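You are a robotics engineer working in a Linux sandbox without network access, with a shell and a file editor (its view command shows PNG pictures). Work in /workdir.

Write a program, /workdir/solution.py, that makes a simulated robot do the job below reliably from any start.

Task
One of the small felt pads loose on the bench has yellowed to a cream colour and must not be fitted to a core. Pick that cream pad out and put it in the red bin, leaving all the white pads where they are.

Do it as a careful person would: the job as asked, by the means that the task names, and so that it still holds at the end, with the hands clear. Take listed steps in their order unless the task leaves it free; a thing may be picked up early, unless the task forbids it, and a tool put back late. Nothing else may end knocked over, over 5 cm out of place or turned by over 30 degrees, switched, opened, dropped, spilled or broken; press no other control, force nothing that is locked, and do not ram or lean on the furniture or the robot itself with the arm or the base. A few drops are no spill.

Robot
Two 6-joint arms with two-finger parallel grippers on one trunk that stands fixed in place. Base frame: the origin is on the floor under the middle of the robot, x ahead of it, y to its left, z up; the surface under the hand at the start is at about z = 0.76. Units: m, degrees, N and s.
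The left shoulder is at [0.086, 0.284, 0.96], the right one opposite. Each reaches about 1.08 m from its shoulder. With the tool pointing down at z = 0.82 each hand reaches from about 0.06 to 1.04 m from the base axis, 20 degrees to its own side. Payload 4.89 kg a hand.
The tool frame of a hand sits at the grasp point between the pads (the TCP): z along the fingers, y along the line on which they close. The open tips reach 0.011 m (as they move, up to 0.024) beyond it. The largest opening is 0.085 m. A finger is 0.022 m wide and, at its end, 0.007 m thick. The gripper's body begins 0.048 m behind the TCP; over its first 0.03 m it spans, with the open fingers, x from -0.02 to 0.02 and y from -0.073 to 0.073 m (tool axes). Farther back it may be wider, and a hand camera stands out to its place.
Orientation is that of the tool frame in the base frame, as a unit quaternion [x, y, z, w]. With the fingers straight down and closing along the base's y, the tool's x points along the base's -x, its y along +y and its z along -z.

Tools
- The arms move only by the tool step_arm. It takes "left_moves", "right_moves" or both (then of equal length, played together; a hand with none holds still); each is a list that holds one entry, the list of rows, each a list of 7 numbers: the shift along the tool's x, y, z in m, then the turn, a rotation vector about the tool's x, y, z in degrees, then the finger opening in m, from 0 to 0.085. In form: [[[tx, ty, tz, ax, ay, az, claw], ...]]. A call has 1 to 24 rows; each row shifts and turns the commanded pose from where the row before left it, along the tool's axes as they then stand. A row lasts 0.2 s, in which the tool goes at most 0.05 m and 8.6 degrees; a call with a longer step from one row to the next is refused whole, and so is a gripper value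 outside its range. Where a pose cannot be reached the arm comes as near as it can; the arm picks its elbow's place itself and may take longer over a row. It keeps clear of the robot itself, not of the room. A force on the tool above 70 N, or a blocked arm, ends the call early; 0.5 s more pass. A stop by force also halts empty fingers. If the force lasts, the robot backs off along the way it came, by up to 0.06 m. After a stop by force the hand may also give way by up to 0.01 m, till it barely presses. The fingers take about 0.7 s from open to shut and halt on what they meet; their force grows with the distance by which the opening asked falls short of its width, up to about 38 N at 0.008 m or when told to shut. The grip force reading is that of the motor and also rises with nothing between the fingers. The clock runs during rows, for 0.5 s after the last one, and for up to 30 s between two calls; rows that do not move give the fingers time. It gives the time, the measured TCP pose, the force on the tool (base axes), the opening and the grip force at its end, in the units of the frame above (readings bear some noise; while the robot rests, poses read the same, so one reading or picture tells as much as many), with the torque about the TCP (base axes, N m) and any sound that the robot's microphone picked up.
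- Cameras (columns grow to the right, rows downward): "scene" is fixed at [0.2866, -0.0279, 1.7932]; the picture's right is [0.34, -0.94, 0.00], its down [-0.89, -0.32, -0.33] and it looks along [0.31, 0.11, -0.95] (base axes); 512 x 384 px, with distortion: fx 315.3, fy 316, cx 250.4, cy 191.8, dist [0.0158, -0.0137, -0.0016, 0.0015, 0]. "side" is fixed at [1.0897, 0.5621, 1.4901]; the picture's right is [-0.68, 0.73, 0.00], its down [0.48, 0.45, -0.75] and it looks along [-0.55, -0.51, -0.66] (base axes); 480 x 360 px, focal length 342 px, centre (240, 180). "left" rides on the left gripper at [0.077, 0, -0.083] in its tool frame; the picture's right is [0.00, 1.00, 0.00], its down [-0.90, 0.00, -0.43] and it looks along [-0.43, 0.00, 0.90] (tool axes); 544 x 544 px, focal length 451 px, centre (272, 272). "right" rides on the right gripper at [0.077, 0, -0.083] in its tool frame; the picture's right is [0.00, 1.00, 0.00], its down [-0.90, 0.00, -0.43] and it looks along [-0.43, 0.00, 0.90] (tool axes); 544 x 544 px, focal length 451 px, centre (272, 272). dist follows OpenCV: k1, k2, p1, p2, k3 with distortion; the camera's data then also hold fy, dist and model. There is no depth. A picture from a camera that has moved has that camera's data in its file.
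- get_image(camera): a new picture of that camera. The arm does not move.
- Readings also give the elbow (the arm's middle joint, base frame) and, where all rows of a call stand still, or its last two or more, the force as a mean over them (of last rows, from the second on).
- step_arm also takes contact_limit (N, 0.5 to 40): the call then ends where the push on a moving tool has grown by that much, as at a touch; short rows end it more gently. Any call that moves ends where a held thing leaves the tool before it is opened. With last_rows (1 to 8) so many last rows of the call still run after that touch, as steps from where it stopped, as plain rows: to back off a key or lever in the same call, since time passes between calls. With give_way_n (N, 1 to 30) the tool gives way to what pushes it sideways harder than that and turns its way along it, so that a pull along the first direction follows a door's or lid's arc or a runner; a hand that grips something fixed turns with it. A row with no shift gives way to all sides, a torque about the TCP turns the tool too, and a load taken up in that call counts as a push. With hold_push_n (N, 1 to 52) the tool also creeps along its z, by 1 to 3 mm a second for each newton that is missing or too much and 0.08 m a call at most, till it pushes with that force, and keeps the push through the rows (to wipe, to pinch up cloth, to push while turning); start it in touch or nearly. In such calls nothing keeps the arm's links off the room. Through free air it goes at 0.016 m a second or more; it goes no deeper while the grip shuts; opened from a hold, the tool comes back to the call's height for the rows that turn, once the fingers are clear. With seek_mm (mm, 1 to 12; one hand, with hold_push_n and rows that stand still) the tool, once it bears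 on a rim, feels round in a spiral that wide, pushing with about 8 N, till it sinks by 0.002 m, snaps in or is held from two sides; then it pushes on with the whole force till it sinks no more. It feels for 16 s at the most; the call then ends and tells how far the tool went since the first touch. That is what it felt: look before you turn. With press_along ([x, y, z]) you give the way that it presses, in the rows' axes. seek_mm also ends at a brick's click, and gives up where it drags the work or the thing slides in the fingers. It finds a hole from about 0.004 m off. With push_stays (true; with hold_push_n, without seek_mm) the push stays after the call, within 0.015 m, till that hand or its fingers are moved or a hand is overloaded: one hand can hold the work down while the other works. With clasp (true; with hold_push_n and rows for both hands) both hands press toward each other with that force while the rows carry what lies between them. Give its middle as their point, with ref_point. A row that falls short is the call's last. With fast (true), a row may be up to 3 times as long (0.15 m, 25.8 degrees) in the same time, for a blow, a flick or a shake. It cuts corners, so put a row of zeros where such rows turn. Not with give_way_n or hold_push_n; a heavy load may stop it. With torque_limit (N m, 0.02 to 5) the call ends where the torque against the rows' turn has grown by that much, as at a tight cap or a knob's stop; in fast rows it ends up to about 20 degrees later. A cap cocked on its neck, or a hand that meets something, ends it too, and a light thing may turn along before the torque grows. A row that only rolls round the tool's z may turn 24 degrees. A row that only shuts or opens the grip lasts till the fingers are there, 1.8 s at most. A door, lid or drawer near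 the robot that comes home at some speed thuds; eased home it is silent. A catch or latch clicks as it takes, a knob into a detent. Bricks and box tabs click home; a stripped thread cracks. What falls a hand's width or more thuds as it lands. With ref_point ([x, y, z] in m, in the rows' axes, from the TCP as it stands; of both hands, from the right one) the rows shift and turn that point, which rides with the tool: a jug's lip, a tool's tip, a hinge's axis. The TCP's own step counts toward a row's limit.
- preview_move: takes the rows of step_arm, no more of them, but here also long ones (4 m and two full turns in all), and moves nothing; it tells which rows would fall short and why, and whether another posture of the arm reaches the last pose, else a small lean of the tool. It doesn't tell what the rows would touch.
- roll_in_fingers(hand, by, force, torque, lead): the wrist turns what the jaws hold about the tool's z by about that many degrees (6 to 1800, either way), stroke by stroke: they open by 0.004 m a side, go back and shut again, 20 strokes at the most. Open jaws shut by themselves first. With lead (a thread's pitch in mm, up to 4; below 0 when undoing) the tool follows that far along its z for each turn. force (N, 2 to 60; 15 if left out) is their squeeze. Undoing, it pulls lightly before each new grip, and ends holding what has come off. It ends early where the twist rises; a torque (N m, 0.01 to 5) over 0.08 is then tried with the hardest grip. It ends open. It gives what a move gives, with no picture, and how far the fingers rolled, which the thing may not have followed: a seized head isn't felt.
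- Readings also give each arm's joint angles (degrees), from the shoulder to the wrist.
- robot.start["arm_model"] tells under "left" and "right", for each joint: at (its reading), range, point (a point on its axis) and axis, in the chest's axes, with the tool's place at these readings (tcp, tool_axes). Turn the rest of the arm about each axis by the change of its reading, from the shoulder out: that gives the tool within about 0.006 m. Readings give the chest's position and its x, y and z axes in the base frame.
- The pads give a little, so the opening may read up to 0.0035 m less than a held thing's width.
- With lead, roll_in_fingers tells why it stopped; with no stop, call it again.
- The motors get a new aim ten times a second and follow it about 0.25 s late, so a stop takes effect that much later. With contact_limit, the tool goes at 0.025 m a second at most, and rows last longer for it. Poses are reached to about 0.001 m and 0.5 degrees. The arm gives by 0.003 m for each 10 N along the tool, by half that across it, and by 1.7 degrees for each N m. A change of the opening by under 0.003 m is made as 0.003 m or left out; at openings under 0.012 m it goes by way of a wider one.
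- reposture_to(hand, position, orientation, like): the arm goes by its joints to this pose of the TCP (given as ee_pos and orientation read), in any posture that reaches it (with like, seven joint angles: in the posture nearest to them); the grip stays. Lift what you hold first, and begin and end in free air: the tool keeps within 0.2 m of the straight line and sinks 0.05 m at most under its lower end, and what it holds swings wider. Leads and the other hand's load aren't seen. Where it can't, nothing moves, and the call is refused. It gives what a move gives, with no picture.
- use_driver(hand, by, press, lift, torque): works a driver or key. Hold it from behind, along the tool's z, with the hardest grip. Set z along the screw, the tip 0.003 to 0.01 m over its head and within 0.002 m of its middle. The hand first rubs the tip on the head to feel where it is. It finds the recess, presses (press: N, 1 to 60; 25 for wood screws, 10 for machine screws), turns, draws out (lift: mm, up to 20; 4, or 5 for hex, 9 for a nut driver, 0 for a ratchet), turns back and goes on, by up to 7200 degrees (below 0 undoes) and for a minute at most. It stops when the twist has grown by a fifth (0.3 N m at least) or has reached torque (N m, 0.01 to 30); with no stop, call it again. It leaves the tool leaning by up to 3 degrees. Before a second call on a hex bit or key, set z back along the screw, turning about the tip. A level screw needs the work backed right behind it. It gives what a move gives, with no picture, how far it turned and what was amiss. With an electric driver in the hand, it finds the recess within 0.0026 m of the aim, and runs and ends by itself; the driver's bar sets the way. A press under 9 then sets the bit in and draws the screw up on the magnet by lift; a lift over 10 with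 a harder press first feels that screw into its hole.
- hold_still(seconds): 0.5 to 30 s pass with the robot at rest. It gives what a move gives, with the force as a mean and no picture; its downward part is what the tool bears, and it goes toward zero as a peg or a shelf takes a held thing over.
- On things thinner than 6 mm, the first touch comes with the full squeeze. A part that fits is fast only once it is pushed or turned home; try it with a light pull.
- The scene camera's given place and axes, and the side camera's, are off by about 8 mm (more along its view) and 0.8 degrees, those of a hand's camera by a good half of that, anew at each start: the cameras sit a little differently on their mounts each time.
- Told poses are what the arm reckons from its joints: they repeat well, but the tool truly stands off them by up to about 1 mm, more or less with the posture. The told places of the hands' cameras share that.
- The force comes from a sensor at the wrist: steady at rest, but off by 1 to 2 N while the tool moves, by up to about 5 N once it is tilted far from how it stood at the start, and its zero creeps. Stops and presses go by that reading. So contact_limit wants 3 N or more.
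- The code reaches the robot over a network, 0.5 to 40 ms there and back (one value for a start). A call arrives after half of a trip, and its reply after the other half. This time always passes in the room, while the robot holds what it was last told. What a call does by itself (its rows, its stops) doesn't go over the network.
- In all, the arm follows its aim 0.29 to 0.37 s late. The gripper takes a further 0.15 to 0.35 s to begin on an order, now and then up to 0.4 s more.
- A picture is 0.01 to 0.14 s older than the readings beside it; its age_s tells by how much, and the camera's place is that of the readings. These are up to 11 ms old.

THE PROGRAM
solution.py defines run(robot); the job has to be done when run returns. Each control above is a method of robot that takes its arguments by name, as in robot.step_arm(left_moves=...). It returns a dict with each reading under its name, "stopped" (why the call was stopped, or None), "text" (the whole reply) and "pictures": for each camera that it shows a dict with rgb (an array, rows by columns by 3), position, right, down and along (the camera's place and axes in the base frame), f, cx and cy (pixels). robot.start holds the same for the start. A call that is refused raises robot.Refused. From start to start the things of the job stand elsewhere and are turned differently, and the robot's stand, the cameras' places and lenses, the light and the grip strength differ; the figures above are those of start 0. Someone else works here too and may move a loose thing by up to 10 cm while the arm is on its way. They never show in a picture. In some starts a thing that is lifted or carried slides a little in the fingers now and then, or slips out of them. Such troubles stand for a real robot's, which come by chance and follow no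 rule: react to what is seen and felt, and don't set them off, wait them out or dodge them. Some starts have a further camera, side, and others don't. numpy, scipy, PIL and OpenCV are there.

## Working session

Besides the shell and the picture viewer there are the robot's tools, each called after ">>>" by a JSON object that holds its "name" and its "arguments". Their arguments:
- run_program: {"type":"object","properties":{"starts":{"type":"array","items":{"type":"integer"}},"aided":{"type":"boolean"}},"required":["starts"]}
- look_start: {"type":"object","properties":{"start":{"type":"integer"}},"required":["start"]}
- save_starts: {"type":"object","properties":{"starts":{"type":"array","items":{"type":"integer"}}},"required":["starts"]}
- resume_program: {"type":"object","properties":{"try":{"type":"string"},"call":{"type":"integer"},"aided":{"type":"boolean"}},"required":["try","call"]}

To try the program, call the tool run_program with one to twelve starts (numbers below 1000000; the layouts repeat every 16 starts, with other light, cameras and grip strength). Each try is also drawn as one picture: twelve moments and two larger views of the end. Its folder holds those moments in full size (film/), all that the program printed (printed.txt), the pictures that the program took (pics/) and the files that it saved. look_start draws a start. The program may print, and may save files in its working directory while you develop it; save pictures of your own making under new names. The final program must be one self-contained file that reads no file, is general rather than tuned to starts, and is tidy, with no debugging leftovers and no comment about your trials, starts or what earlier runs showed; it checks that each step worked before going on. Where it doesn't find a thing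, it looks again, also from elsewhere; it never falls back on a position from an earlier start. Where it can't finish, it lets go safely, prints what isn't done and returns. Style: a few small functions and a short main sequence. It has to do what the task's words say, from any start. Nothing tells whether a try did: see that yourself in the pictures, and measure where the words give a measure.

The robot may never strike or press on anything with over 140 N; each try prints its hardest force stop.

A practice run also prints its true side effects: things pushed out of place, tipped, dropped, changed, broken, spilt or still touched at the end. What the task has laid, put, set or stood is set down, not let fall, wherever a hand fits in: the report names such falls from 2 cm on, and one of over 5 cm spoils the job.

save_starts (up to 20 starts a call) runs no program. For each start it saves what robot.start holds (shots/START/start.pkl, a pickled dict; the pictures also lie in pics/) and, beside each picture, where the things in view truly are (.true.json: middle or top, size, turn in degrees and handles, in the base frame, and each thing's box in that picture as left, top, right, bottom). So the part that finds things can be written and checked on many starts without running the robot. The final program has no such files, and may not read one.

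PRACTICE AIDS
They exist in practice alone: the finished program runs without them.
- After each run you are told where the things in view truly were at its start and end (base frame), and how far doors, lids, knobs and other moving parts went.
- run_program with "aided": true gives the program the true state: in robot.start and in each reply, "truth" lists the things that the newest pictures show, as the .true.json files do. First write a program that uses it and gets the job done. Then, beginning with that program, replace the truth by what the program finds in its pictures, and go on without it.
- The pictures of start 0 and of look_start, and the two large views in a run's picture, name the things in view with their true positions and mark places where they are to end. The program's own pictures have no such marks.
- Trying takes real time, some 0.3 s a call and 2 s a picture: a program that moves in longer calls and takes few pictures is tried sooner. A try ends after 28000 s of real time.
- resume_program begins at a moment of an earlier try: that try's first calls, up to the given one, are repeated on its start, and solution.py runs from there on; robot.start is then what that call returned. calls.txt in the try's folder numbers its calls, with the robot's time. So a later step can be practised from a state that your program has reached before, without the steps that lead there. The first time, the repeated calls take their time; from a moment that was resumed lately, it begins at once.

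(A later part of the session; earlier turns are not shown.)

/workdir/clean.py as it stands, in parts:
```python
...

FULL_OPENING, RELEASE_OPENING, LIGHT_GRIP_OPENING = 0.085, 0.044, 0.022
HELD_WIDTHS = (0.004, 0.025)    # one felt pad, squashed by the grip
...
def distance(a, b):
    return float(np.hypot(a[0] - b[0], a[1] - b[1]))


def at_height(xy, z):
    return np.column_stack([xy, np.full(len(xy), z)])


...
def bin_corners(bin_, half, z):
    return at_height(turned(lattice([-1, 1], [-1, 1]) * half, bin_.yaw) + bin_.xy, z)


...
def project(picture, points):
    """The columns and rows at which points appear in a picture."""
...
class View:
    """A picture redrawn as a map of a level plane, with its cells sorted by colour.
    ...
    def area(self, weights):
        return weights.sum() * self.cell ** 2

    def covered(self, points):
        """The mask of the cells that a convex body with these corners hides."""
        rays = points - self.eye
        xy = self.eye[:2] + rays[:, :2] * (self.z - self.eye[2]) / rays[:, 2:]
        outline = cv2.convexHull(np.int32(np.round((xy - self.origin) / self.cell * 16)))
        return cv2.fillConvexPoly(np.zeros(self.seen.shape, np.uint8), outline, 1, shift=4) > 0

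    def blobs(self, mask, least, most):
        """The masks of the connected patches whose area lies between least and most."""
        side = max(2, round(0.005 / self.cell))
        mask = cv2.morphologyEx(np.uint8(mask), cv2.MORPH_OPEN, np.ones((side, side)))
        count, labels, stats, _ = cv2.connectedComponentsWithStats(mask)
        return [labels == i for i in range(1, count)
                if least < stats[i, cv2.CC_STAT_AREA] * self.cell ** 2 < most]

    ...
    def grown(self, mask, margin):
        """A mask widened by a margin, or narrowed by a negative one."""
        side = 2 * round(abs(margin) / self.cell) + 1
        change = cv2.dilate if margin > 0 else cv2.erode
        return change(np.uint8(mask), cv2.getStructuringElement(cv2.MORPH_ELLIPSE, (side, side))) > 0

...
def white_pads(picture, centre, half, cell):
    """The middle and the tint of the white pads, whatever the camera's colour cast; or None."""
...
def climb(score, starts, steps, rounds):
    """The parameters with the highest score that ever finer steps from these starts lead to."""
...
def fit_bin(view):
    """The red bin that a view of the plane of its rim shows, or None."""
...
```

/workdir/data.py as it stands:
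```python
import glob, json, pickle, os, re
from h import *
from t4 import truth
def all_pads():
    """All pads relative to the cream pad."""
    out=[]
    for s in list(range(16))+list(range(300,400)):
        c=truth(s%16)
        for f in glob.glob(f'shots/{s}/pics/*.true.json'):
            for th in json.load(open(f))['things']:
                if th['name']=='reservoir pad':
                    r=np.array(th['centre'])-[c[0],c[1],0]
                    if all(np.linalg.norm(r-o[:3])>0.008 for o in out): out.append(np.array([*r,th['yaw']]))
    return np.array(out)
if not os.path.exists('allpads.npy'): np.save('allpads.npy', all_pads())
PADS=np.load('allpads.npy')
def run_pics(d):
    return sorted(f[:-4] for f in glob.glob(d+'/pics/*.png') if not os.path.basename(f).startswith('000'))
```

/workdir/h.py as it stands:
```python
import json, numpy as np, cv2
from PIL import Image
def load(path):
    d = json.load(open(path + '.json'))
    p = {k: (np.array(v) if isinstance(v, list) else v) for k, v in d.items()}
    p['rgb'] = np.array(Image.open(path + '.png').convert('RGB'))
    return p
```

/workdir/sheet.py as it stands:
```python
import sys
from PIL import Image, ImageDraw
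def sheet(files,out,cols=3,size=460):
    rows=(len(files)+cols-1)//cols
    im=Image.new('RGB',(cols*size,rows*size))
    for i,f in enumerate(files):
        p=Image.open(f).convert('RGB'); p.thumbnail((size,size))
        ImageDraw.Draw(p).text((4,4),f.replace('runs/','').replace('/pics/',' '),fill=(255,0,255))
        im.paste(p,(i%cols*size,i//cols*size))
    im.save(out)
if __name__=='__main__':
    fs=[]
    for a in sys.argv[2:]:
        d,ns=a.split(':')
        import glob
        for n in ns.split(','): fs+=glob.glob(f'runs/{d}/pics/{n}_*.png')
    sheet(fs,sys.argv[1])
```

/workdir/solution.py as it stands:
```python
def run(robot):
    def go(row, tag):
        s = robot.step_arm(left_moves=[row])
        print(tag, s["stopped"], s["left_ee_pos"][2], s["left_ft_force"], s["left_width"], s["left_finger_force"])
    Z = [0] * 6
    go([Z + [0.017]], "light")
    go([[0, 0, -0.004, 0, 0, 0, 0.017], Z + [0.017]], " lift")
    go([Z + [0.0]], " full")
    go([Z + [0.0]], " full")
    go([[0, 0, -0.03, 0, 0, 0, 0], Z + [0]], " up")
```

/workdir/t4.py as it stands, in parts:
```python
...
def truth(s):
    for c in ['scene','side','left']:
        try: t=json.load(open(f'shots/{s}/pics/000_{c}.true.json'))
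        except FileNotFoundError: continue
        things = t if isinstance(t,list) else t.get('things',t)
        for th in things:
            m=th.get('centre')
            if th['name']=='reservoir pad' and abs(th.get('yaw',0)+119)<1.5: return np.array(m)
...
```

>>> {"name": "resume_program", "arguments": {"try": "020_start1787", "call": 13}}

```text
start 1787: the program ran to its end; ended at 30 s after 5 calls; force stops 0; side effects: pad is still touched; picture: runs/027_start1787/film.png
truly, at the start (base frame, m): reservoir pad middle [0.962, 0.196, 0.769], turned -119.0 degrees; reject bin middle [0.677, -0.215, 0.802], turned 122.0 degrees; bench scale middle [0.76, -0.48, 0.769], turned -90.0 degrees; bench scale tare button middle [0.674, -0.535, 0.779], slid to -0.0 (shut 0.0, open 0.002); reservoir pad middle [0.8, 0.24, 0.775], turned -90.0 degrees; reservoir pad middle [0.79, -0.03, 0.769], turned -90.0 degrees; reservoir pad middle [0.79, 0.19, 0.769], turned -90.0 degrees; reservoir pad middle [0.802, 0.132, 0.769], turned 35.0 degrees; reservoir pad middle [0.838, 0.167, 0.769], turned 100.0 degrees; reservoir pad middle [0.8, 0.08, 0.769], turned -90.0 degrees; reservoir pad middle [0.85, -0.02, 0.769], turned 70.0 degrees; reservoir pad middle [0.862, 0.226, 0.769], turned -46.0 degrees; reservoir pad middle [0.81, 0.03, 0.769], turned -90.0 degrees; reservoir pad middle [0.855, 0.118, 0.769], turned 60.0 degrees; reservoir pad middle [0.879, 0.255, 0.769], turned -30.0 degrees
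truly, at the end (base frame, m): reservoir pad middle [0.958, 0.198, 0.805], turned -122.0 degrees; reject bin middle [0.677, -0.215, 0.802], turned 122.0 degrees; reservoir pad middle [0.902, 0.216, 0.769], turned -18.0 degrees; reservoir pad middle [0.955, 0.256, 0.769], turned -59.0 degrees; reservoir pad middle [0.913, 0.25, 0.769], turned -29.0 degrees; reservoir pad middle [1.027, 0.232, 0.776], turned -133.0 degrees; reservoir pad middle [0.885, 0.158, 0.769], turned 20.0 degrees; reservoir pad middle [0.938, 0.288, 0.769], turned 8.0 degrees; reservoir pad middle [0.879, 0.255, 0.769], turned -30.0 degrees; reservoir pad middle [0.862, 0.226, 0.769], turned -46.0 degrees; reservoir pad middle [1.056, 0.231, 0.769], turned 1.0 degrees; reservoir pad middle [0.896, 0.105, 0.769], turned 175.0 degrees; reservoir pad middle [0.882, 0.292, 0.769], turned 5.0 degrees; reservoir pad middle [0.838, 0.167, 0.769], turned 100.0 degrees; reservoir pad middle [0.982, 0.079, 0.769], turned 92.0 degrees; ribbed felt strip middle [0.921, 0.313, 0.764], turned 93.0 degrees
truly, parts that move: bench scale tare button slides from 0 (shut) to 2 (open) mm: -0 at the start, -0 to -0 on the way, -0 at the end
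light None 0.7907 [-0.7, -0.3, 0.0] 0.0196 7.2
 lift None 0.7948 [-0.2, 0.0, 0.0] 0.0196 6.8
 full None 0.7948 [-0.2, 0.0, 0.1] 0.0152 34.9
 full None 0.7948 [-0.2, -0.2, 0.1] 0.0152 35.3
 up None 0.8243 [0.2, -0.3, 0.0] 0.0152 35.4
```

```bash
cd /workdir && sed -i 's/LIGHT_GRIP_OPENING = 0.085, 0.044, 0.022/LIGHT_GRIP_OPENING = 0.085, 0.044, 0.017/' clean.py && grep -n LIGHT_GRIP clean.py && cp clean.py solution.py && python -c "import solution" && python -c "print([s%16 for s in [2011,2028,2045,2062,2079,2090,2107,2119,2137,2144,2161,2191]])"
```

```text
22:FULL_OPENING, RELEASE_OPENING, LIGHT_GRIP_OPENING = 0.085, 0.044, 0.017
483:        self.opening = LIGHT_GRIP_OPENING
[11, 12, 13, 14, 15, 10, 11, 7, 9, 0, 1, 15]
```

>>> {"name": "run_program", "arguments": {"starts": [2011,2028,2045,2062,2079,2090,2107,2119,2137,2144,2161,2191]}}

```text
start 2011: the program ran to its end; ended at 55 s after 30 calls; force stops 0; side effects: none; picture: runs/028_start2011/film.png
truly, at the start (base frame, m): reservoir pad middle [0.962, 0.197, 0.769], turned -119.0 degrees; reject bin middle [0.677, -0.215, 0.802], turned 122.0 degrees; reservoir pad middle [0.8, 0.24, 0.775], turned -90.0 degrees; reservoir pad middle [0.79, 0.19, 0.769], turned -90.0 degrees; reservoir pad middle [0.802, 0.132, 0.769], turned 35.0 degrees; reservoir pad middle [0.79, -0.03, 0.769], turned -90.0 degrees; wick sleeve middle [0.847, 0.356, 0.773], turned -102.0 degrees; reservoir pad middle [0.838, 0.167, 0.769], turned 100.0 degrees; wick sleeve middle [0.848, 0.361, 0.773], turned -104.0 degrees; reservoir pad middle [0.862, 0.226, 0.769], turned -46.0 degrees; wick sleeve middle [0.851, 0.37, 0.77], turned -105.0 degrees; reservoir pad middle [0.879, 0.255, 0.769], turned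 -30.0 degrees; reservoir pad middle [0.8, 0.08, 0.769], turned -90.0 degrees; wick sleeve middle [0.861, 0.364, 0.768], turned -56.0 degrees; reservoir pad middle [0.882, 0.292, 0.769], turned 5.0 degrees; wick sleeve middle [0.852, 0.377, 0.765], turned -15.0 degrees
truly, at the end (base frame, m): reservoir pad middle [0.681, -0.209, 0.772], turned 120.0 degrees; reject bin middle [0.677, -0.215, 0.802], turned 122.0 degrees; bench scale tare button middle [0.674, -0.535, 0.779], slid to -0.0 (shut 0.0, open 0.002)
truly, parts that move: bench scale tare button slides from 0 (shut) to 2 (open) mm: -0 at the start, -0 to -0 on the way, -0 at the end
The cream pad is in the red bin.

start 2028: the program ran to its end; ended at 53 s after 29 calls; force stops 0; side effects: none; picture: runs/028_start2028/film.png
truly, at the start (base frame, m): reservoir pad middle [0.862, 0.196, 0.769], turned -119.0 degrees; reject bin middle [0.623, -0.168, 0.802], turned 175.0 degrees; wick sleeve middle [0.747, 0.355, 0.773], turned -102.0 degrees; wick sleeve middle [0.748, 0.36, 0.773], turned -104.0 degrees; wick sleeve middle [0.743, 0.348, 0.769], turned -87.0 degrees; reservoir pad middle [0.7, 0.24, 0.775], turned -90.0 degrees; wick sleeve middle [0.745, 0.363, 0.769], turned -86.0 degrees; wick sleeve middle [0.744, 0.352, 0.768], turned -84.0 degrees; wick sleeve middle [0.751, 0.369, 0.77], turned -105.0 degrees; wick sleeve middle [0.741, 0.379, 0.767], turned -20.0 degrees; wick sleeve middle [0.744, 0.345, 0.765], turned 71.0 degrees; wick sleeve middle [0.747, 0.376, 0.766], turned -14.0 degrees; wick sleeve middle [0.741, 0.401, 0.767], turned 117.0 degrees; wick sleeve middle [0.761, 0.364, 0.768], turned -56.0 degrees; wick sleeve middle [0.758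, 0.377, 0.768], turned -23.0 degrees; wick sleeve middle [0.752, 0.377, 0.765], turned -15.0 degrees
truly, at the end (base frame, m): reservoir pad middle [0.623, -0.167, 0.772], turned 149.0 degrees; reject bin middle [0.623, -0.168, 0.802], turned 175.0 degrees; bench scale tare button middle [0.574, -0.535, 0.779], slid to -0.0 (shut 0.0, open 0.002); batch card middle [0.61, -0.68, 0.761], turned -86.0 degrees; bench scale middle [0.66, -0.48, 0.769], turned -90.0 degrees
truly, parts that move: bench scale tare button slides from 0 (shut) to 2 (open) mm: -0 at the start, -0 to -0 on the way, -0 at the end
The cream pad is in the red bin.

start 2045: the program ran to its end; ended at 54 s after 30 calls; force stops 0; side effects: none; picture: runs/028_start2045/film.png
truly, at the start (base frame, m): reservoir pad middle [0.862, 0.196, 0.769], turned -119.0 degrees; reject bin middle [0.546, -0.247, 0.802], turned 96.0 degrees; reservoir pad middle [0.7, 0.24, 0.775], turned -90.0 degrees; reservoir pad middle [0.69, 0.19, 0.769], turned -90.0 degrees; reservoir pad middle [0.702, 0.132, 0.769], turned 35.0 degrees; reservoir pad middle [0.738, 0.167, 0.769], turned 100.0 degrees; reservoir pad middle [0.762, 0.226, 0.769], turned -46.0 degrees; reservoir pad middle [0.7, 0.08, 0.769], turned -90.0 degrees; wick sleeve middle [0.747, 0.355, 0.773], turned -102.0 degrees; wick sleeve middle [0.748, 0.36, 0.773], turned -104.0 degrees; reservoir pad middle [0.779, 0.255, 0.769], turned -30.0 degrees; reservoir pad middle [0.782, 0.292, 0.769], turned 5.0 degrees; reservoir pad middle [0.755, 0.118, 0.769], turned 60.0 degrees; wick sleeve middle [0.751, 0.369, 0.77], turned -105.0 degrees; wick sleeve middle [0.747, 0.376, 0.766], turned -14.0 degrees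; wick sleeve middle [0.761, 0.364, 0.768], turned -56.0 degrees
truly, at the end (base frame, m): reservoir pad middle [0.549, -0.239, 0.772], turned 97.0 degrees; reject bin middle [0.546, -0.247, 0.802], turned 96.0 degrees; bench scale tare button middle [0.574, -0.535, 0.779], slid to -0.0 (shut 0.0, open 0.002); batch card middle [0.61, -0.68, 0.761], turned -86.0 degrees; bench scale middle [0.66, -0.48, 0.769], turned -90.0 degrees
truly, parts that move: bench scale tare button slides from 0 (shut) to 2 (open) mm: -0 at the start, -0 to -0 on the way, -0 at the end
The cream pad is in the red bin.

start 2062: the program ran to its end; ended at 56 s after 29 calls; force stops 0; side effects: none; picture: runs/028_start2062/film.png
truly, at the start (base frame, m): reservoir pad middle [0.862, 0.196, 0.769], turned -119.0 degrees; reject bin middle [0.621, -0.152, 0.802], turned 94.0 degrees; reservoir pad middle [0.69, 0.19, 0.769], turned -90.0 degrees; reservoir pad middle [0.7, 0.24, 0.775], turned -90.0 degrees; reservoir pad middle [0.702, 0.132, 0.769], turned 35.0 degrees; reservoir pad middle [0.7, 0.08, 0.769], turned -90.0 degrees; reservoir pad middle [0.738, 0.167, 0.769], turned 100.0 degrees; reservoir pad middle [0.755, 0.118, 0.769], turned 60.0 degrees; reservoir pad middle [0.762, 0.226, 0.769], turned -46.0 degrees; reservoir pad middle [0.71, 0.03, 0.769], turned -90.0 degrees; reservoir pad middle [0.785, 0.158, 0.769], turned 20.0 degrees; reservoir pad middle [0.779, 0.255, 0.769], turned -30.0 degrees; reservoir pad middle [0.768, 0.065, 0.769], turned 130.0 degrees; reservoir pad middle [0.69, -0.03, 0.769], turned -90.0 degrees; wick sleeve middle [0.747, 0.355, 0.773], turned -102.0 degrees; reservoir pad middle [0.802, 0.216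, 0.769], turned -18.0 degrees
truly, at the end (base frame, m): reservoir pad middle [0.624, -0.153, 0.772], turned 105.0 degrees; reject bin middle [0.621, -0.152, 0.802], turned 94.0 degrees; bench scale tare button middle [0.574, -0.535, 0.779], slid to -0.0 (shut 0.0, open 0.002); batch card middle [0.61, -0.68, 0.761], turned -86.0 degrees; bench scale middle [0.66, -0.48, 0.769], turned -90.0 degrees
truly, parts that move: bench scale tare button slides from 0 (shut) to 2 (open) mm: -0 at the start, -0 to -0 on the way, -0 at the end
The cream pad is in the red bin.

start 2079: the program ran to its end; ended at 101 s after 54 calls; force stops 0; side effects: none; picture: runs/028_start2079/film.png
truly, at the start (base frame, m): reservoir pad middle [0.962, 0.246, 0.769], turned -119.0 degrees; reject bin middle [0.954, -0.164, 0.802], turned -87.0 degrees; reservoir pad middle [0.8, 0.29, 0.775], turned -90.0 degrees; reservoir pad middle [0.79, 0.24, 0.769], turned -90.0 degrees
truly, at the end (base frame, m): reservoir pad middle [0.948, -0.182, 0.772], turned -90.0 degrees; reject bin middle [0.954, -0.164, 0.802], turned -87.0 degrees; bench scale tare button middle [0.674, -0.485, 0.779], slid to -0.0 (shut 0.0, open 0.002)
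truly, parts that move: bench scale tare button slides from 0 (shut) to 2 (open) mm: -0 at the start, -0 to -0 on the way, -0 at the end
The cream pad is in the red bin.

start 2090: the program ran to its end; ended at 108 s after 61 calls; force stops 0; side effects: none; picture: runs/028_start2090/film.png
truly, at the start (base frame, m): reservoir pad middle [0.962, 0.196, 0.769], turned -119.0 degrees; reject bin middle [0.959, -0.222, 0.802], turned -142.0 degrees; reservoir pad middle [0.79, 0.19, 0.769], turned -90.0 degrees; reservoir pad middle [0.8, 0.24, 0.775], turned -90.0 degrees; reservoir pad middle [0.802, 0.132, 0.769], turned 35.0 degrees
truly, at the end (base frame, m): reservoir pad middle [0.947, -0.235, 0.772], turned 42.0 degrees; reject bin middle [0.959, -0.222, 0.802], turned -142.0 degrees; bench scale tare button middle [0.674, -0.535, 0.779], slid to -0.0 (shut 0.0, open 0.002)
truly, parts that move: bench scale tare button slides from 0 (shut) to 2 (open) mm: -0 at the start, -0 to -0 on the way, -0 at the end
The cream pad is in the red bin.

start 2107: the program ran to its end; ended at 55 s after 30 calls; force stops 0; side effects: none; picture: runs/028_start2107/film.png
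truly, at the start (base frame, m): reservoir pad middle [0.962, 0.196, 0.769], turned -119.0 degrees; reject bin middle [0.677, -0.215, 0.802], turned 122.0 degrees; reservoir pad middle [0.8, 0.24, 0.775], turned -90.0 degrees; reservoir pad middle [0.79, 0.19, 0.769], turned -90.0 degrees; reservoir pad middle [0.802, 0.132, 0.769], turned 35.0 degrees; reservoir pad middle [0.838, 0.167, 0.769], turned 100.0 degrees; wick sleeve middle [0.848, 0.36, 0.773], turned -104.0 degrees; reservoir pad middle [0.862, 0.226, 0.769], turned -46.0 degrees; wick sleeve middle [0.851, 0.369, 0.77], turned -105.0 degrees; reservoir pad middle [0.879, 0.255, 0.769], turned -30.0 degrees; wick sleeve middle [0.861, 0.364, 0.768], turned -56.0 degrees; wick sleeve middle [0.862, 0.354, 0.765], turned -45.0 degrees; reservoir pad middle [0.8, 0.08, 0.769], turned -90.0 degrees; reservoir pad middle [0.882, 0.292, 0.769], turned 5.0 degrees; wick sleeve middle [0.858, 0.377, 0.768], turned -23.0 degrees; wick sleeve middle [0.856, 0.399, 0.768], turned -31.0 degrees
truly, at the end (base frame, m): reservoir pad middle [0.679, -0.215, 0.772], turned 120.0 degrees; reject bin middle [0.677, -0.215, 0.802], turned 122.0 degrees; bench scale tare button middle [0.674, -0.535, 0.779], slid to -0.0 (shut 0.0, open 0.002)
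truly, parts that move: bench scale tare button slides from 0 (shut) to 2 (open) mm: -0 at the start, -0 to -0 on the way, -0 at the end
The cream pad is in the red bin.

start 2119: the program ran to its end; ended at 54 s after 29 calls; force stops 0; side effects: none; picture: runs/028_start2119/film.png
truly, at the start (base frame, m): reservoir pad middle [0.912, 0.247, 0.769], turned -119.0 degrees; reject bin middle [0.831, -0.134, 0.802], turned -82.0 degrees; reservoir pad middle [0.74, 0.02, 0.769], turned -90.0 degrees; reservoir pad middle [0.74, 0.24, 0.769], turned -90.0 degrees; reservoir pad middle [0.75, 0.29, 0.775], turned -90.0 degrees; bench scale middle [0.71, -0.43, 0.769], turned -90.0 degrees; reservoir pad middle [0.752, 0.182, 0.769], turned 35.0 degrees; reservoir pad middle [0.8, 0.03, 0.769], turned 70.0 degrees
truly, at the end (base frame, m): reservoir pad middle [0.831, -0.112, 0.772], turned 99.0 degrees; reject bin middle [0.831, -0.134, 0.802], turned -82.0 degrees; bench scale tare button middle [0.624, -0.485, 0.779], slid to -0.0 (shut 0.0, open 0.002); batch card middle [0.66, -0.63, 0.761], turned -86.0 degrees
truly, parts that move: bench scale tare button slides from 0 (shut) to 2 (open) mm: -0 at the start, -0 to -0 on the way, -0 at the end
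The cream pad is in the red bin.

start 2137: the program ran to its end; ended at 94 s after 54 calls; force stops 0; side effects: none; picture: runs/028_start2137/film.png
truly, at the start (base frame, m): reservoir pad middle [0.912, 0.246, 0.769], turned -119.0 degrees; reject bin middle [0.882, -0.181, 0.802], turned 175.0 degrees; reservoir pad middle [0.75, 0.29, 0.775], turned -90.0 degrees; reservoir pad middle [0.74, 0.24, 0.769], turned -90.0 degrees; bench scale middle [0.71, -0.43, 0.769], turned -90.0 degrees; reservoir pad middle [0.752, 0.182, 0.769], turned 35.0 degrees; reservoir pad middle [0.788, 0.217, 0.769], turned 100.0 degrees; wick sleeve middle [0.793, 0.398, 0.769], turned -87.0 degrees; wick sleeve middle [0.797, 0.405, 0.773], turned -102.0 degrees; reservoir pad middle [0.812, 0.276, 0.769], turned -46.0 degrees; bench scale tare button middle [0.624, -0.485, 0.779], slid to -0.0 (shut 0.0, open 0.002); wick sleeve middle [0.798, 0.41, 0.773], turned -104.0 degrees; wick sleeve middle [0.787, 0.431, 0.767], turned -20.0 degrees; wick sleeve middle [0.791, 0.429, 0.767], turned -20.0 degrees; wick sleeve middle [0.801, 0.419, 0.77], turned -105.0 degrees; reservoir pad middle [0.829, 0.305, 0.769], turned -30.0 degrees
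truly, at the end (base frame, m): reservoir pad middle [0.889, -0.176, 0.772], turned -179.0 degrees; reject bin middle [0.882, -0.181, 0.802], turned 175.0 degrees; bench scale tare button middle [0.624, -0.485, 0.779], slid to -0.0 (shut 0.0, open 0.002); batch card middle [0.66, -0.63, 0.761], turned -86.0 degrees
truly, parts that move: bench scale tare button slides from 0 (shut) to 2 (open) mm: -0 at the start, -0 to -0 on the way, -0 at the end
The cream pad is in the red bin.

start 2144: the program ran to its end; ended at 56 s after 33 calls; force stops 0; side effects: none; picture: runs/028_start2144/film.png
truly, at the start (base frame, m): reservoir pad middle [0.912, 0.247, 0.769], turned -119.0 degrees; reject bin middle [0.507, -0.175, 0.802], turned -52.0 degrees
truly, at the end (base frame, m): reservoir pad middle [0.509, -0.179, 0.772], turned 127.0 degrees; reject bin middle [0.507, -0.175, 0.802], turned -52.0 degrees; bench scale tare button middle [0.624, -0.485, 0.779], slid to -0.0 (shut 0.0, open 0.002); batch card middle [0.66, -0.63, 0.761], turned -86.0 degrees
truly, parts that move: bench scale tare button slides from 0 (shut) to 2 (open) mm: -0 at the start, -0 to -0 on the way, -0 at the end
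The cream pad is in the red bin.

start 2161: the program ran to its end; ended at 56 s after 30 calls; force stops 0; side effects: none; picture: runs/028_start2161/film.png
truly, at the start (base frame, m): reservoir pad middle [0.862, 0.246, 0.769], turned -119.0 degrees; reject bin middle [0.737, -0.215, 0.802], turned -108.0 degrees; bench scale middle [0.66, -0.43, 0.769], turned -90.0 degrees; reservoir pad middle [0.69, 0.02, 0.769], turned -90.0 degrees; reservoir pad middle [0.69, 0.24, 0.769], turned -90.0 degrees; reservoir pad middle [0.702, 0.182, 0.769], turned 35.0 degrees; reservoir pad middle [0.7, 0.13, 0.769], turned -90.0 degrees; reservoir pad middle [0.7, 0.29, 0.775], turned -90.0 degrees; reservoir pad middle [0.75, 0.03, 0.769], turned 70.0 degrees; reservoir pad middle [0.738, 0.217, 0.769], turned 100.0 degrees; reservoir pad middle [0.71, 0.08, 0.769], turned -90.0 degrees; reservoir pad middle [0.755, 0.168, 0.769], turned 60.0 degrees; reservoir pad middle [0.762, 0.276, 0.769], turned -46.0 degrees; reservoir pad middle [0.768, 0.115, 0.769], turned 130.0 degrees; lid middle [0.89, -0.43, 0.819], turned -90.0 degrees; reservoir pad middle [0.785, 0.208, 0.769], turned 20.0 degrees
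truly, at the end (base frame, m): reservoir pad middle [0.737, -0.194, 0.772], turned 78.0 degrees; reject bin middle [0.737, -0.215, 0.802], turned -108.0 degrees; bench scale tare button middle [0.574, -0.485, 0.779], slid to -0.0 (shut 0.0, open 0.002); batch card middle [0.61, -0.63, 0.761], turned -86.0 degrees; bench scale middle [0.66, -0.43, 0.769], turned -90.0 degrees; rubber stamp middle [0.73, -0.63, 0.799], turned -90.0 degrees
truly, parts that move: bench scale tare button slides from 0 (shut) to 2 (open) mm: -0 at the start, -0 to -0 on the way, -0 at the end
The cream pad is in the red bin.

start 2191: the program ran to its end; ended at 97 s after 54 calls; force stops 0; side effects: none; picture: runs/028_start2191/film.png
truly, at the start (base frame, m): reservoir pad middle [0.962, 0.247, 0.769], turned -119.0 degrees; reject bin middle [0.954, -0.164, 0.802], turned -87.0 degrees; reservoir pad middle [0.8, 0.29, 0.775], turned -90.0 degrees; reservoir pad middle [0.79, 0.24, 0.769], turned -90.0 degrees; reservoir pad middle [0.802, 0.182, 0.769], turned 35.0 degrees; reservoir pad middle [0.838, 0.217, 0.769], turned 100.0 degrees
truly, at the end (base frame, m): reservoir pad middle [0.979, -0.148, 0.772], turned 91.0 degrees; reject bin middle [0.954, -0.164, 0.802], turned -87.0 degrees; bench scale tare button middle [0.674, -0.485, 0.779], slid to -0.0 (shut 0.0, open 0.002)
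truly, parts that move: bench scale tare button slides from 0 (shut) to 2 (open) mm: -0 at the start, -0 to -0 on the way, -0 at the end
The cream pad is in the red bin.
```

>>> {"name": "run_program", "arguments": {"starts": [3010,3027,3044,3061,3078,3096]}}

```text
start 3010: the program ran to its end; ended at 55 s after 29 calls; force stops 0; side effects: none; picture: runs/029_start3010/film.png
truly, at the start (base frame, m): reservoir pad middle [0.912, 0.196, 0.769], turned -119.0 degrees; reject bin middle [0.56, -0.213, 0.802], turned 164.0 degrees; reservoir pad middle [0.75, 0.24, 0.775], turned -90.0 degrees; reservoir pad middle [0.74, 0.19, 0.769], turned -90.0 degrees; reservoir pad middle [0.752, 0.132, 0.769], turned 35.0 degrees; reservoir pad middle [0.788, 0.167, 0.769], turned 100.0 degrees; reservoir pad middle [0.75, 0.08, 0.769], turned -90.0 degrees; reservoir pad middle [0.812, 0.226, 0.769], turned -46.0 degrees; reservoir pad middle [0.805, 0.118, 0.769], turned 60.0 degrees; reservoir pad middle [0.829, 0.255, 0.769], turned -30.0 degrees; wick sleeve middle [0.797, 0.355, 0.773], turned -102.0 degrees; reservoir pad middle [0.835, 0.158, 0.769], turned 20.0 degrees; wick sleeve middle [0.798, 0.36, 0.773], turned -104.0 degrees; reservoir pad middle [0.832, 0.292, 0.769], turned 5.0 degrees; reservoir pad middle [0.76, 0.03, 0.769], turned -90.0 degrees; reservoir pad middle [0.852, 0.216, 0.769], turned -18.0 degrees
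truly, at the end (base frame, m): reservoir pad middle [0.562, -0.221, 0.772], turned 159.0 degrees; reject bin middle [0.56, -0.213, 0.802], turned 164.0 degrees; bench scale tare button middle [0.624, -0.535, 0.779], slid to -0.0 (shut 0.0, open 0.002); batch card middle [0.66, -0.68, 0.761], turned -86.0 degrees; bench scale middle [0.71, -0.48, 0.769], turned -90.0 degrees
truly, parts that move: bench scale tare button slides from 0 (shut) to 2 (open) mm: -0 at the start, -0 to -0 on the way, -0 at the end
The cream pad is in the red bin.

start 3027: the program ran to its end; ended at 51 s after 29 calls; force stops 0; side effects: none; picture: runs/029_start3027/film.png
truly, at the start (base frame, m): reservoir pad middle [0.862, 0.196, 0.769], turned -119.0 degrees; reject bin middle [0.516, -0.19, 0.802], turned -73.0 degrees; reservoir pad middle [0.7, 0.24, 0.775], turned -90.0 degrees; reservoir pad middle [0.69, 0.19, 0.769], turned -90.0 degrees; wick sleeve middle [0.747, 0.355, 0.773], turned -102.0 degrees; reservoir pad middle [0.702, 0.132, 0.769], turned 35.0 degrees; reservoir pad middle [0.69, -0.03, 0.769], turned -90.0 degrees; wick sleeve middle [0.748, 0.36, 0.773], turned -104.0 degrees; reservoir pad middle [0.738, 0.167, 0.769], turned 100.0 degrees; reservoir pad middle [0.762, 0.226, 0.769], turned -46.0 degrees; wick sleeve middle [0.751, 0.369, 0.77], turned -105.0 degrees; reservoir pad middle [0.779, 0.255, 0.769], turned -30.0 degrees; wick sleeve middle [0.761, 0.364, 0.768], turned -56.0 degrees; wick sleeve middle [0.752, 0.377, 0.765], turned -15.0 degrees; wick sleeve middle [0.762, 0.354, 0.765], turned -45.0 degrees; reservoir pad middle [0.782, 0.292, 0.769], turned 5.0 degrees
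truly, at the end (base frame, m): reservoir pad middle [0.514, -0.19, 0.772], turned 112.0 degrees; reject bin middle [0.516, -0.19, 0.802], turned -73.0 degrees; bench scale tare button middle [0.574, -0.535, 0.779], slid to -0.0 (shut 0.0, open 0.002); batch card middle [0.61, -0.68, 0.761], turned -86.0 degrees; bench scale middle [0.66, -0.48, 0.769], turned -90.0 degrees
truly, parts that move: bench scale tare button slides from 0 (shut) to 2 (open) mm: -0 at the start, -0 to -0 on the way, -0 at the end
The cream pad is in the red bin.

start 3044: the program ran to its end; ended at 55 s after 29 calls; force stops 0; side effects: none; picture: runs/029_start3044/film.png
truly, at the start (base frame, m): reservoir pad middle [0.912, 0.196, 0.769], turned -119.0 degrees; reject bin middle [0.663, -0.18, 0.802], turned -171.0 degrees; reservoir pad middle [0.74, 0.19, 0.769], turned -90.0 degrees; reservoir pad middle [0.75, 0.24, 0.775], turned -90.0 degrees; reservoir pad middle [0.74, -0.03, 0.769], turned -90.0 degrees; reservoir pad middle [0.752, 0.132, 0.769], turned 35.0 degrees; reservoir pad middle [0.75, 0.08, 0.769], turned -90.0 degrees; reservoir pad middle [0.788, 0.167, 0.769], turned 100.0 degrees; reservoir pad middle [0.8, -0.02, 0.769], turned 70.0 degrees; reservoir pad middle [0.812, 0.226, 0.769], turned -46.0 degrees; reservoir pad middle [0.76, 0.03, 0.769], turned -90.0 degrees
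truly, at the end (base frame, m): reservoir pad middle [0.663, -0.182, 0.772], turned 180.0 degrees; reject bin middle [0.663, -0.18, 0.802], turned -171.0 degrees; bench scale tare button middle [0.624, -0.535, 0.779], slid to -0.0 (shut 0.0, open 0.002); batch card middle [0.66, -0.68, 0.761], turned -86.0 degrees; bench scale middle [0.71, -0.48, 0.769], turned -90.0 degrees
truly, parts that move: bench scale tare button slides from 0 (shut) to 2 (open) mm: -0 at the start, -0 to -0 on the way, -0 at the end
The cream pad is in the red bin.

start 3061: the program ran to its end; ended at 57 s after 33 calls; force stops 0; side effects: none; picture: runs/029_start3061/film.png
truly, at the start (base frame, m): reservoir pad middle [0.912, 0.247, 0.769], turned -119.0 degrees; reject bin middle [0.627, -0.162, 0.802], turned 147.0 degrees; reservoir pad middle [0.75, 0.29, 0.775], turned -90.0 degrees; reservoir pad middle [0.74, 0.24, 0.769], turned -90.0 degrees; reservoir pad middle [0.752, 0.182, 0.769], turned 35.0 degrees; reservoir pad middle [0.788, 0.217, 0.769], turned 100.0 degrees; reservoir pad middle [0.812, 0.276, 0.769], turned -46.0 degrees; wick sleeve middle [0.797, 0.406, 0.773], turned -102.0 degrees; wick sleeve middle [0.798, 0.411, 0.773], turned -104.0 degrees; reservoir pad middle [0.829, 0.305, 0.769], turned -30.0 degrees; reservoir pad middle [0.75, 0.13, 0.769], turned -90.0 degrees; wick sleeve middle [0.801, 0.42, 0.77], turned -105.0 degrees; reservoir pad middle [0.832, 0.342, 0.769], turned 5.0 degrees; wick sleeve middle [0.811, 0.414, 0.768], turned -56.0 degrees; wick sleeve middle [0.812, 0.404, 0.765], turned -45.0 degrees; wick sleeve middle [0.808, 0.427, 0.768], turned -23.0 degrees
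truly, at the end (base frame, m): reservoir pad middle [0.63, -0.168, 0.772], turned 150.0 degrees; reject bin middle [0.627, -0.162, 0.802], turned 147.0 degrees; bench scale tare button middle [0.624, -0.485, 0.779], slid to -0.0 (shut 0.0, open 0.002); batch card middle [0.66, -0.63, 0.761], turned -86.0 degrees
truly, parts that move: bench scale tare button slides from 0 (shut) to 2 (open) mm: -0 at the start, -0 to -0 on the way, -0 at the end
The cream pad is in the red bin.

start 3078: the program ran to its end; ended at 52 s after 29 calls; force stops 0; side effects: none; picture: runs/029_start3078/film.png
truly, at the start (base frame, m): reservoir pad middle [0.912, 0.246, 0.769], turned -119.0 degrees; reject bin middle [0.626, -0.146, 0.802], turned 130.0 degrees; bench scale middle [0.71, -0.43, 0.769], turned -90.0 degrees; reservoir pad middle [0.74, 0.24, 0.769], turned -90.0 degrees; reservoir pad middle [0.74, 0.02, 0.769], turned -90.0 degrees; reservoir pad middle [0.75, 0.29, 0.775], turned -90.0 degrees; bench scale tare button middle [0.624, -0.485, 0.779], slid to -0.0 (shut 0.0, open 0.002); reservoir pad middle [0.752, 0.182, 0.769], turned 35.0 degrees; reservoir pad middle [0.75, 0.13, 0.769], turned -90.0 degrees; reservoir pad middle [0.788, 0.217, 0.769], turned 100.0 degrees; reservoir pad middle [0.8, 0.03, 0.769], turned 70.0 degrees; reservoir pad middle [0.76, 0.08, 0.769], turned -90.0 degrees
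truly, at the end (base frame, m): reservoir pad middle [0.635, -0.145, 0.772], turned 135.0 degrees; reject bin middle [0.626, -0.146, 0.802], turned 130.0 degrees; bench scale tare button middle [0.624, -0.485, 0.779], slid to -0.0 (shut 0.0, open 0.002); batch card middle [0.66, -0.63, 0.761], turned -86.0 degrees
truly, parts that move: bench scale tare button slides from 0 (shut) to 2 (open) mm: -0 at the start, -0 to -0 on the way, -0 at the end
The cream pad is in the red bin.

start 3096: the program ran to its end; ended at 50 s after 29 calls; force stops 0; side effects: none; picture: runs/029_start3096/film.png
truly, at the start (base frame, m): reservoir pad middle [0.912, 0.196, 0.769], turned -119.0 degrees; reject bin middle [0.569, -0.171, 0.802], turned 147.0 degrees; bench scale middle [0.71, -0.48, 0.769], turned -90.0 degrees; bench scale tare button middle [0.624, -0.535, 0.779], slid to -0.0 (shut 0.0, open 0.002); reservoir pad middle [0.75, 0.24, 0.775], turned -90.0 degrees; reservoir pad middle [0.74, 0.19, 0.769], turned -90.0 degrees; reservoir pad middle [0.74, -0.03, 0.769], turned -90.0 degrees; reservoir pad middle [0.752, 0.132, 0.769], turned 35.0 degrees; reservoir pad middle [0.788, 0.167, 0.769], turned 100.0 degrees; reservoir pad middle [0.75, 0.08, 0.769], turned -90.0 degrees; reservoir pad middle [0.812, 0.226, 0.769], turned -46.0 degrees; reservoir pad middle [0.8, -0.02, 0.769], turned 70.0 degrees; reservoir pad middle [0.805, 0.118, 0.769], turned 60.0 degrees; reservoir pad middle [0.829, 0.255, 0.769], turned -30.0 degrees; wick sleeve middle [0.798, 0.36, 0.773], turned -104.0 degrees
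truly, at the end (base frame, m): reservoir pad middle [0.57, -0.176, 0.772], turned 146.0 degrees; reject bin middle [0.569, -0.171, 0.802], turned 147.0 degrees; bench scale tare button middle [0.624, -0.535, 0.779], slid to -0.0 (shut 0.0, open 0.002); batch card middle [0.66, -0.68, 0.761], turned -86.0 degrees; bench scale middle [0.71, -0.48, 0.769], turned -90.0 degrees
truly, parts that move: bench scale tare button slides from 0 (shut) to 2 (open) mm: -0 at the start, -0 to -0 on the way, -0 at the end
The cream pad is in the red bin.
```

View /workdir/runs/028_start2090/film.png

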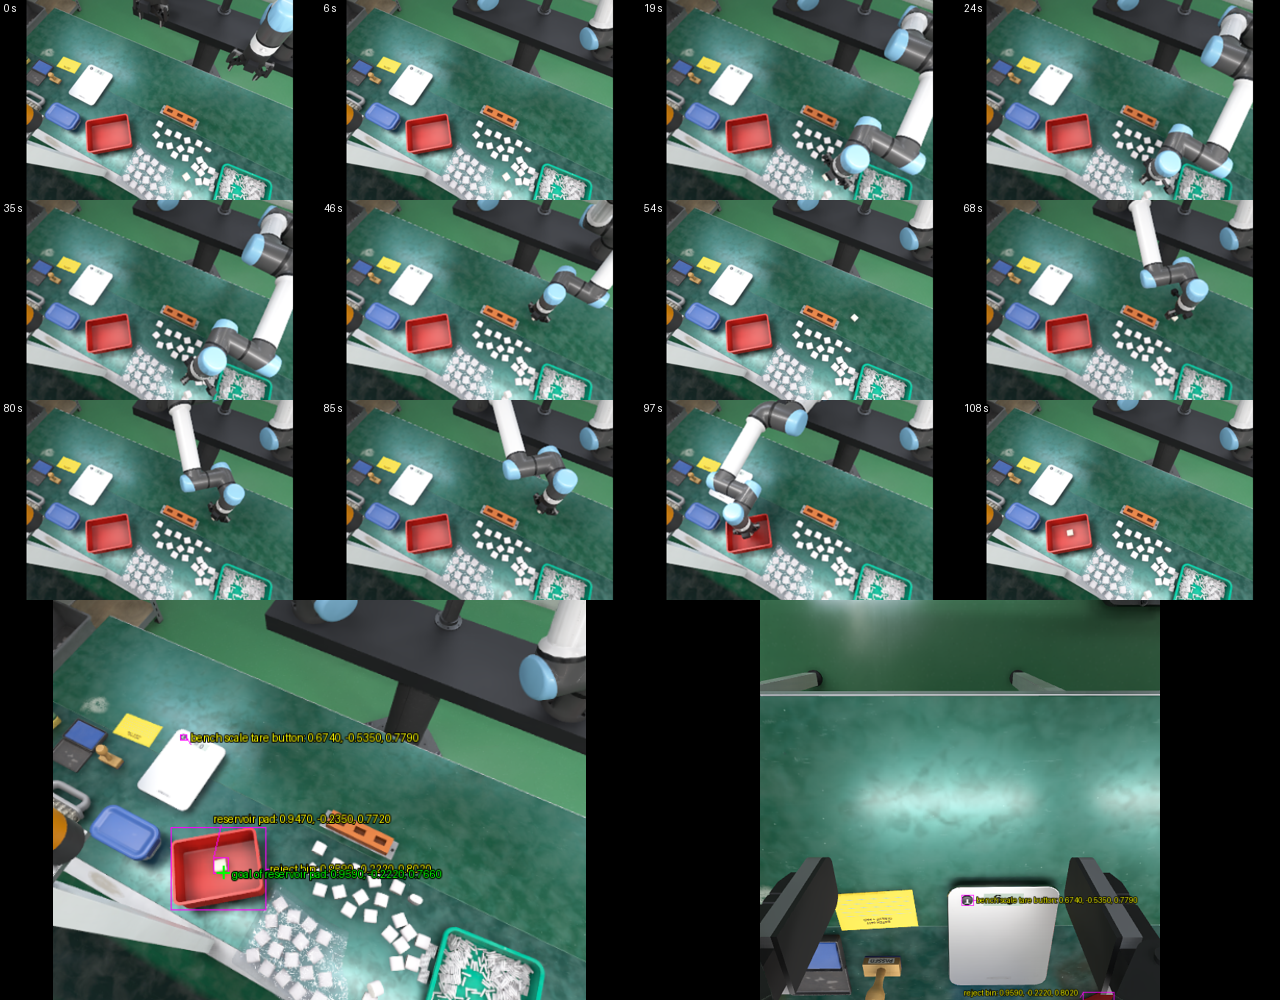

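```bash
cd /workdir && python - <<'E'
import glob, numpy as np, cv2
from PIL import Image
tiles=[]
for d in sorted(glob.glob('runs/028_*')+glob.glob('runs/029_*')):
    fs=sorted(glob.glob(d+'/film/*.png')); t=lambda f:int(f.split('_')[-1][:-5])
    a=min(fs,key=lambda f:abs(t(f)-6.4)); A,B=(np.float32(Image.open(f).convert('RGB')) for f in (a,fs[-1]))
    B*=A.mean()/B.mean(); D=cv2.GaussianBlur(abs(A-B).max(2),(0,0),1)>45
    n,l,st,c=cv2.connectedComponentsWithStats(np.uint8(D))
    same=open(d+'/solution.py').read()==open('solution.py').read()
    print(d[5:],t(a),same,'setbacks',open(d+'/printed.txt').read().count('Setback'),[(int(c[i][0]),int(c[i][1]),int(st[i,4])) for i in range(1,n) if st[i,4]>5][:6])
    im=Image.open(sorted(glob.glob(d+'/pics/*.png'))[-1]).convert('RGB').resize((200,200)); tiles.append(np.array(im))
Image.fromarray(np.vstack([np.hstack(tiles[i:i+6]) for i in range(0,18,6)])).save('final_bins.png')
E
cmp clean.py solution.py && grep -n "print(" solution.py
```

```text
028_start2011 6 True setbacks 0 [(460, 140, 16), (446, 166, 43), (438, 209, 120), (268, 283, 200)]
028_start2028 6 True setbacks 0 [(224, 29, 7), (263, 35, 6), (55, 37, 6), (257, 40, 17), (238, 56, 14), (231, 80, 13)]
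028_start2045 6 True setbacks 0 [(277, 174, 106), (323, 344, 119), (409, 373, 24), (398, 373, 6), (427, 373, 6)]
028_start2062 6 True setbacks 0 [(583, 201, 16), (566, 230, 8), (221, 264, 337), (515, 258, 12), (444, 324, 288)]
028_start2079 6 True setbacks 0 [(376, 170, 87), (331, 311, 169)]
028_start2090 6 True setbacks 0 [(220, 265, 209), (372, 352, 211)]
028_start2107 6 True setbacks 0 [(257, 183, 142), (61, 242, 10), (411, 323, 73), (361, 323, 143), (428, 326, 6), (430, 371, 6)]
028_start2119 6 True setbacks 0 [(516, 0, 8), (436, 75, 43), (386, 79, 7), (385, 83, 7), (431, 98, 9), (458, 98, 9)]
028_start2137 6 True setbacks 0 [(189, 248, 333), (379, 342, 261)]
028_start2144 6 True setbacks 0 [(155, 177, 185), (385, 205, 190), (54, 202, 8), (243, 249, 9), (68, 271, 8)]
028_start2161 6 True setbacks 0 [(298, 139, 251), (211, 214, 6), (200, 313, 237), (185, 370, 21), (130, 385, 6)]
028_start2191 6 True setbacks 0 [(501, 191, 14), (433, 249, 6), (406, 263, 132), (465, 263, 47), (480, 271, 13), (536, 274, 7)]
029_start3010 6 True setbacks 0 [(154, 109, 11), (219, 114, 166), (158, 182, 67), (130, 191, 18), (313, 203, 11), (404, 211, 169)]
029_start3027 6 True setbacks 0 [(553, 15, 10), (567, 15, 17), (171, 155, 248), (83, 165, 12), (489, 199, 35), (399, 249, 356)]
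029_start3044 6 True setbacks 0 [(582, 70, 45), (231, 222, 183), (517, 282, 10), (503, 297, 12), (511, 301, 18), (483, 304, 21)]
029_start3061 6 True setbacks 0 [(389, 0, 6), (384, 3, 8), (340, 10, 13), (385, 15, 11), (382, 117, 175), (279, 297, 215)]
029_start3078 6 True setbacks 0 [(531, 202, 6), (578, 209, 7), (507, 211, 11), (562, 225, 8), (580, 245, 6), (575, 252, 9)]
029_start3096 6 True setbacks 0 [(286, 117, 115), (580, 200, 10), (274, 203, 9), (284, 207, 31), (308, 217, 6), (316, 220, 7)]
857:            print(f"Setback: {setback}")
864:    print("The cream pad is in the red bin." if done else "Not done: the cream pad is not in the red bin.")
```

View /workdir/final_bins.png

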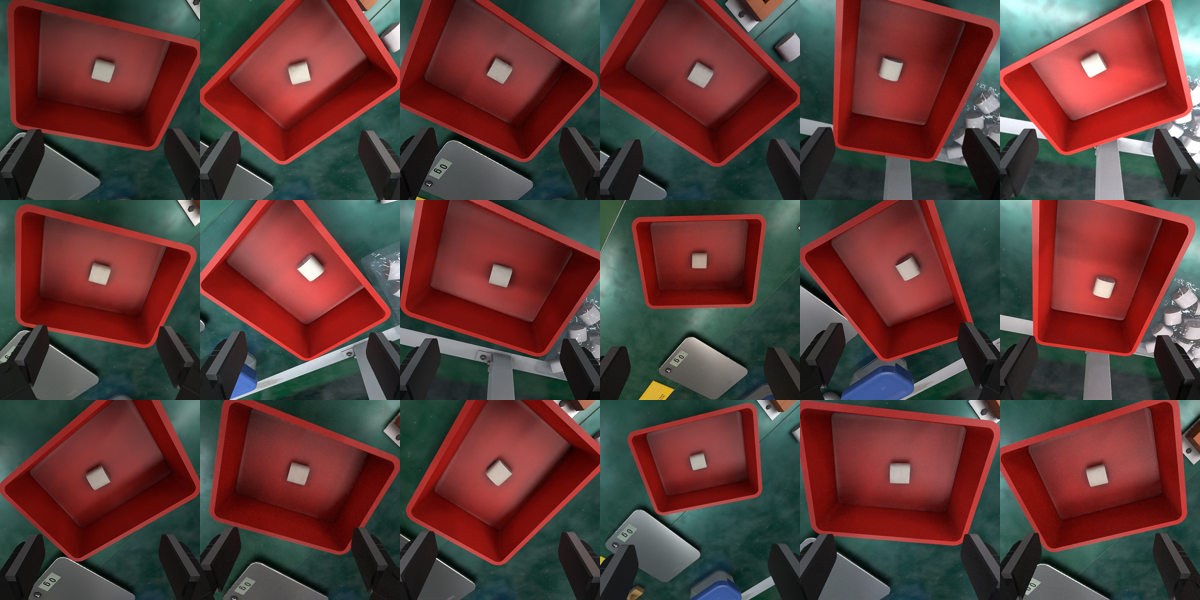

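```bash
cd /workdir && cat > t16.py <<'E'
from data import *
import clean as S, sys
from multiprocessing import Pool
def truebin(s):
    for f in glob.glob(f'shots/{s%16}/pics/*.true.json'):
        for th in json.load(open(f))['things']:
            if th['name']=='reject bin': return np.array(th['centre'][:2])
def one(d):
    s=int(d.split('start')[1]); t=truth(s%16); b=truebin(s); out=[]
    for cam in ('left','right'):
        white=None
        for f in [f for f in run_pics(d) if f.endswith(cam)]:
            p=load(f)
            if white is None:
                r=S.white_pads(p,t[:2]+[-0.13,-0.09],0.3,0.0015); white=r[1] if r else None; continue
            if S.distance(p['position'],b)>0.2 and np.linalg.norm(np.array(S.project(p,np.array([[*b,0.76]]))).ravel()-272)>60: continue
            v=S.View(p,b,0.25,0.002,white,S.BIN_RIM_Z); r=S.fit_bin(v)
            out.append((f,white.round(2).tolist(),round(p['position'][2],2),None if r is None else round(S.distance(r.xy,b),3),[round(v.area(x),3) for x in v.blobs(v.red,0.001,1)]))
    return out
if __name__=='__main__':
    with Pool(2) as P: R=sum(P.map(one,sorted(glob.glob('runs/02[089]_*')+glob.glob('runs/01[89]_*'))),[])
    print(len(R),'max err',max(r[3] for r in R if r[3] is not None))
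    for r in R:
        if r[3] is None or r[3]>0.012: print(r)
E
python t16.py; python sheet.py sheetA.png 028_start2144:019,020,021,022,023 029_start3061:019,020,021,022,023
```

```text
90 max err 0.016
('runs/019_start312/pics/012_right', [-0.019999999552965164, -0.05999999865889549], np.float64(1.09), None, [np.float64(0.002)])
('runs/028_start2062/pics/036_left', [-0.03999999910593033, -0.05000000074505806], np.float64(1.03), 0.016, [np.float64(0.034)])
('runs/028_start2144/pics/025_left', [0.11999999731779099, 0.029999999329447746], np.float64(1.03), None, [np.float64(0.034)])
('runs/028_start2144/pics/037_left', [0.11999999731779099, 0.029999999329447746], np.float64(1.03), None, [np.float64(0.038)])
('runs/029_start3061/pics/025_left', [-0.03999999910593033, -0.029999999329447746], np.float64(1.03), None, [np.float64(0.035)])
('runs/029_start3061/pics/038_left', [-0.03999999910593033, -0.029999999329447746], np.float64(1.03), None, [np.float64(0.037)])Traceback (most recent call last):
    fh = fp.fileno()
         ^^^^^^^^^
AttributeError: '_idat' object has no attribute 'fileno'

During handling of the above exception, another exception occurred:

Traceback (most recent call last):
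  File "/workdir/sheet.py", line 17, in <module>
    sheet(fs,sys.argv[1])
    ~~~~~^^^^^^^^^^^^^^^^
  File "/workdir/sheet.py", line 10, in sheet
    im.save(out)
    ~~~~~~~^^^^^
ValueError: cannot write empty image
```

View /workdir/sheetA.png

```bash
cd /workdir && python - <<'E'
from t16 import *
tiles=[]
for f,s,w in [('runs/028_start2144/pics/025_left',0,(0.12,0.03)),('runs/028_start2144/pics/037_left',0,(0.12,0.03)),('runs/029_start3061/pics/025_left',5,(-0.04,-0.03)),('runs/028_start2062/pics/036_left',14,(-0.04,-0.05))]:
    p=load(f); b=truebin(s); v=S.View(p,b,0.25,0.002,w,S.BIN_RIM_Z)
    blob=max(v.blobs(v.red,0.008,0.07),key=np.sum); red=v.covered(S.at_height(v.xy[blob],v.z))
    ev=np.select([red,v.bench,v.seen],[1,-1,-0.2],0)
    def outline(q):
        bn=S.Bin(q[:2],q[2]); return v.covered(np.vstack([S.bin_corners(bn,S.BIN_RIM_HALF,S.BIN_RIM_Z),S.bin_corners(bn,S.BIN_FLOOR_HALF,S.BENCH_Z)]))
    q=S.climb(lambda q:ev[outline(q)].sum(),[[*v.xy[red].mean(0),y] for y in np.radians([0,45,90,135])],[0.016,0.016,0.2],4); fit=outline(q)
    print(f,q.round(3),b,(fit&red).sum()/fit.sum(),(fit&red).sum()/red.sum())
    im=np.zeros((*red.shape,3),np.uint8); im[v.seen]=50; im[red]=(110,0,0); im[v.red]=(255,0,0); im[v.bench]=(0,120,0); im[fit&~v.grown(fit,-0.002)]=255
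    tiles.append(np.vstack([cv2.resize(p['rgb'],(300,300)),cv2.resize(im[::-1],(300,300))]))
Image.fromarray(np.hstack(tiles)).save('binfit.png')
E
```

```text
runs/028_start2144/pics/025_left [ 0.517 -0.181 -1.   ] [ 0.507 -0.175] 0.9996233048719236 0.8189486678325275
runs/028_start2144/pics/037_left [ 0.516 -0.181  2.256] [ 0.507 -0.175] 1.0 0.8066828184938422
runs/029_start3061/pics/025_left [ 0.64  -0.158  2.556] [ 0.627 -0.162] 0.9998746238716149 0.8253130497775019
runs/028_start2062/pics/036_left [ 0.636 -0.157  1.656] [ 0.621 -0.152] 0.9831234256926952 0.8981705212288574
```

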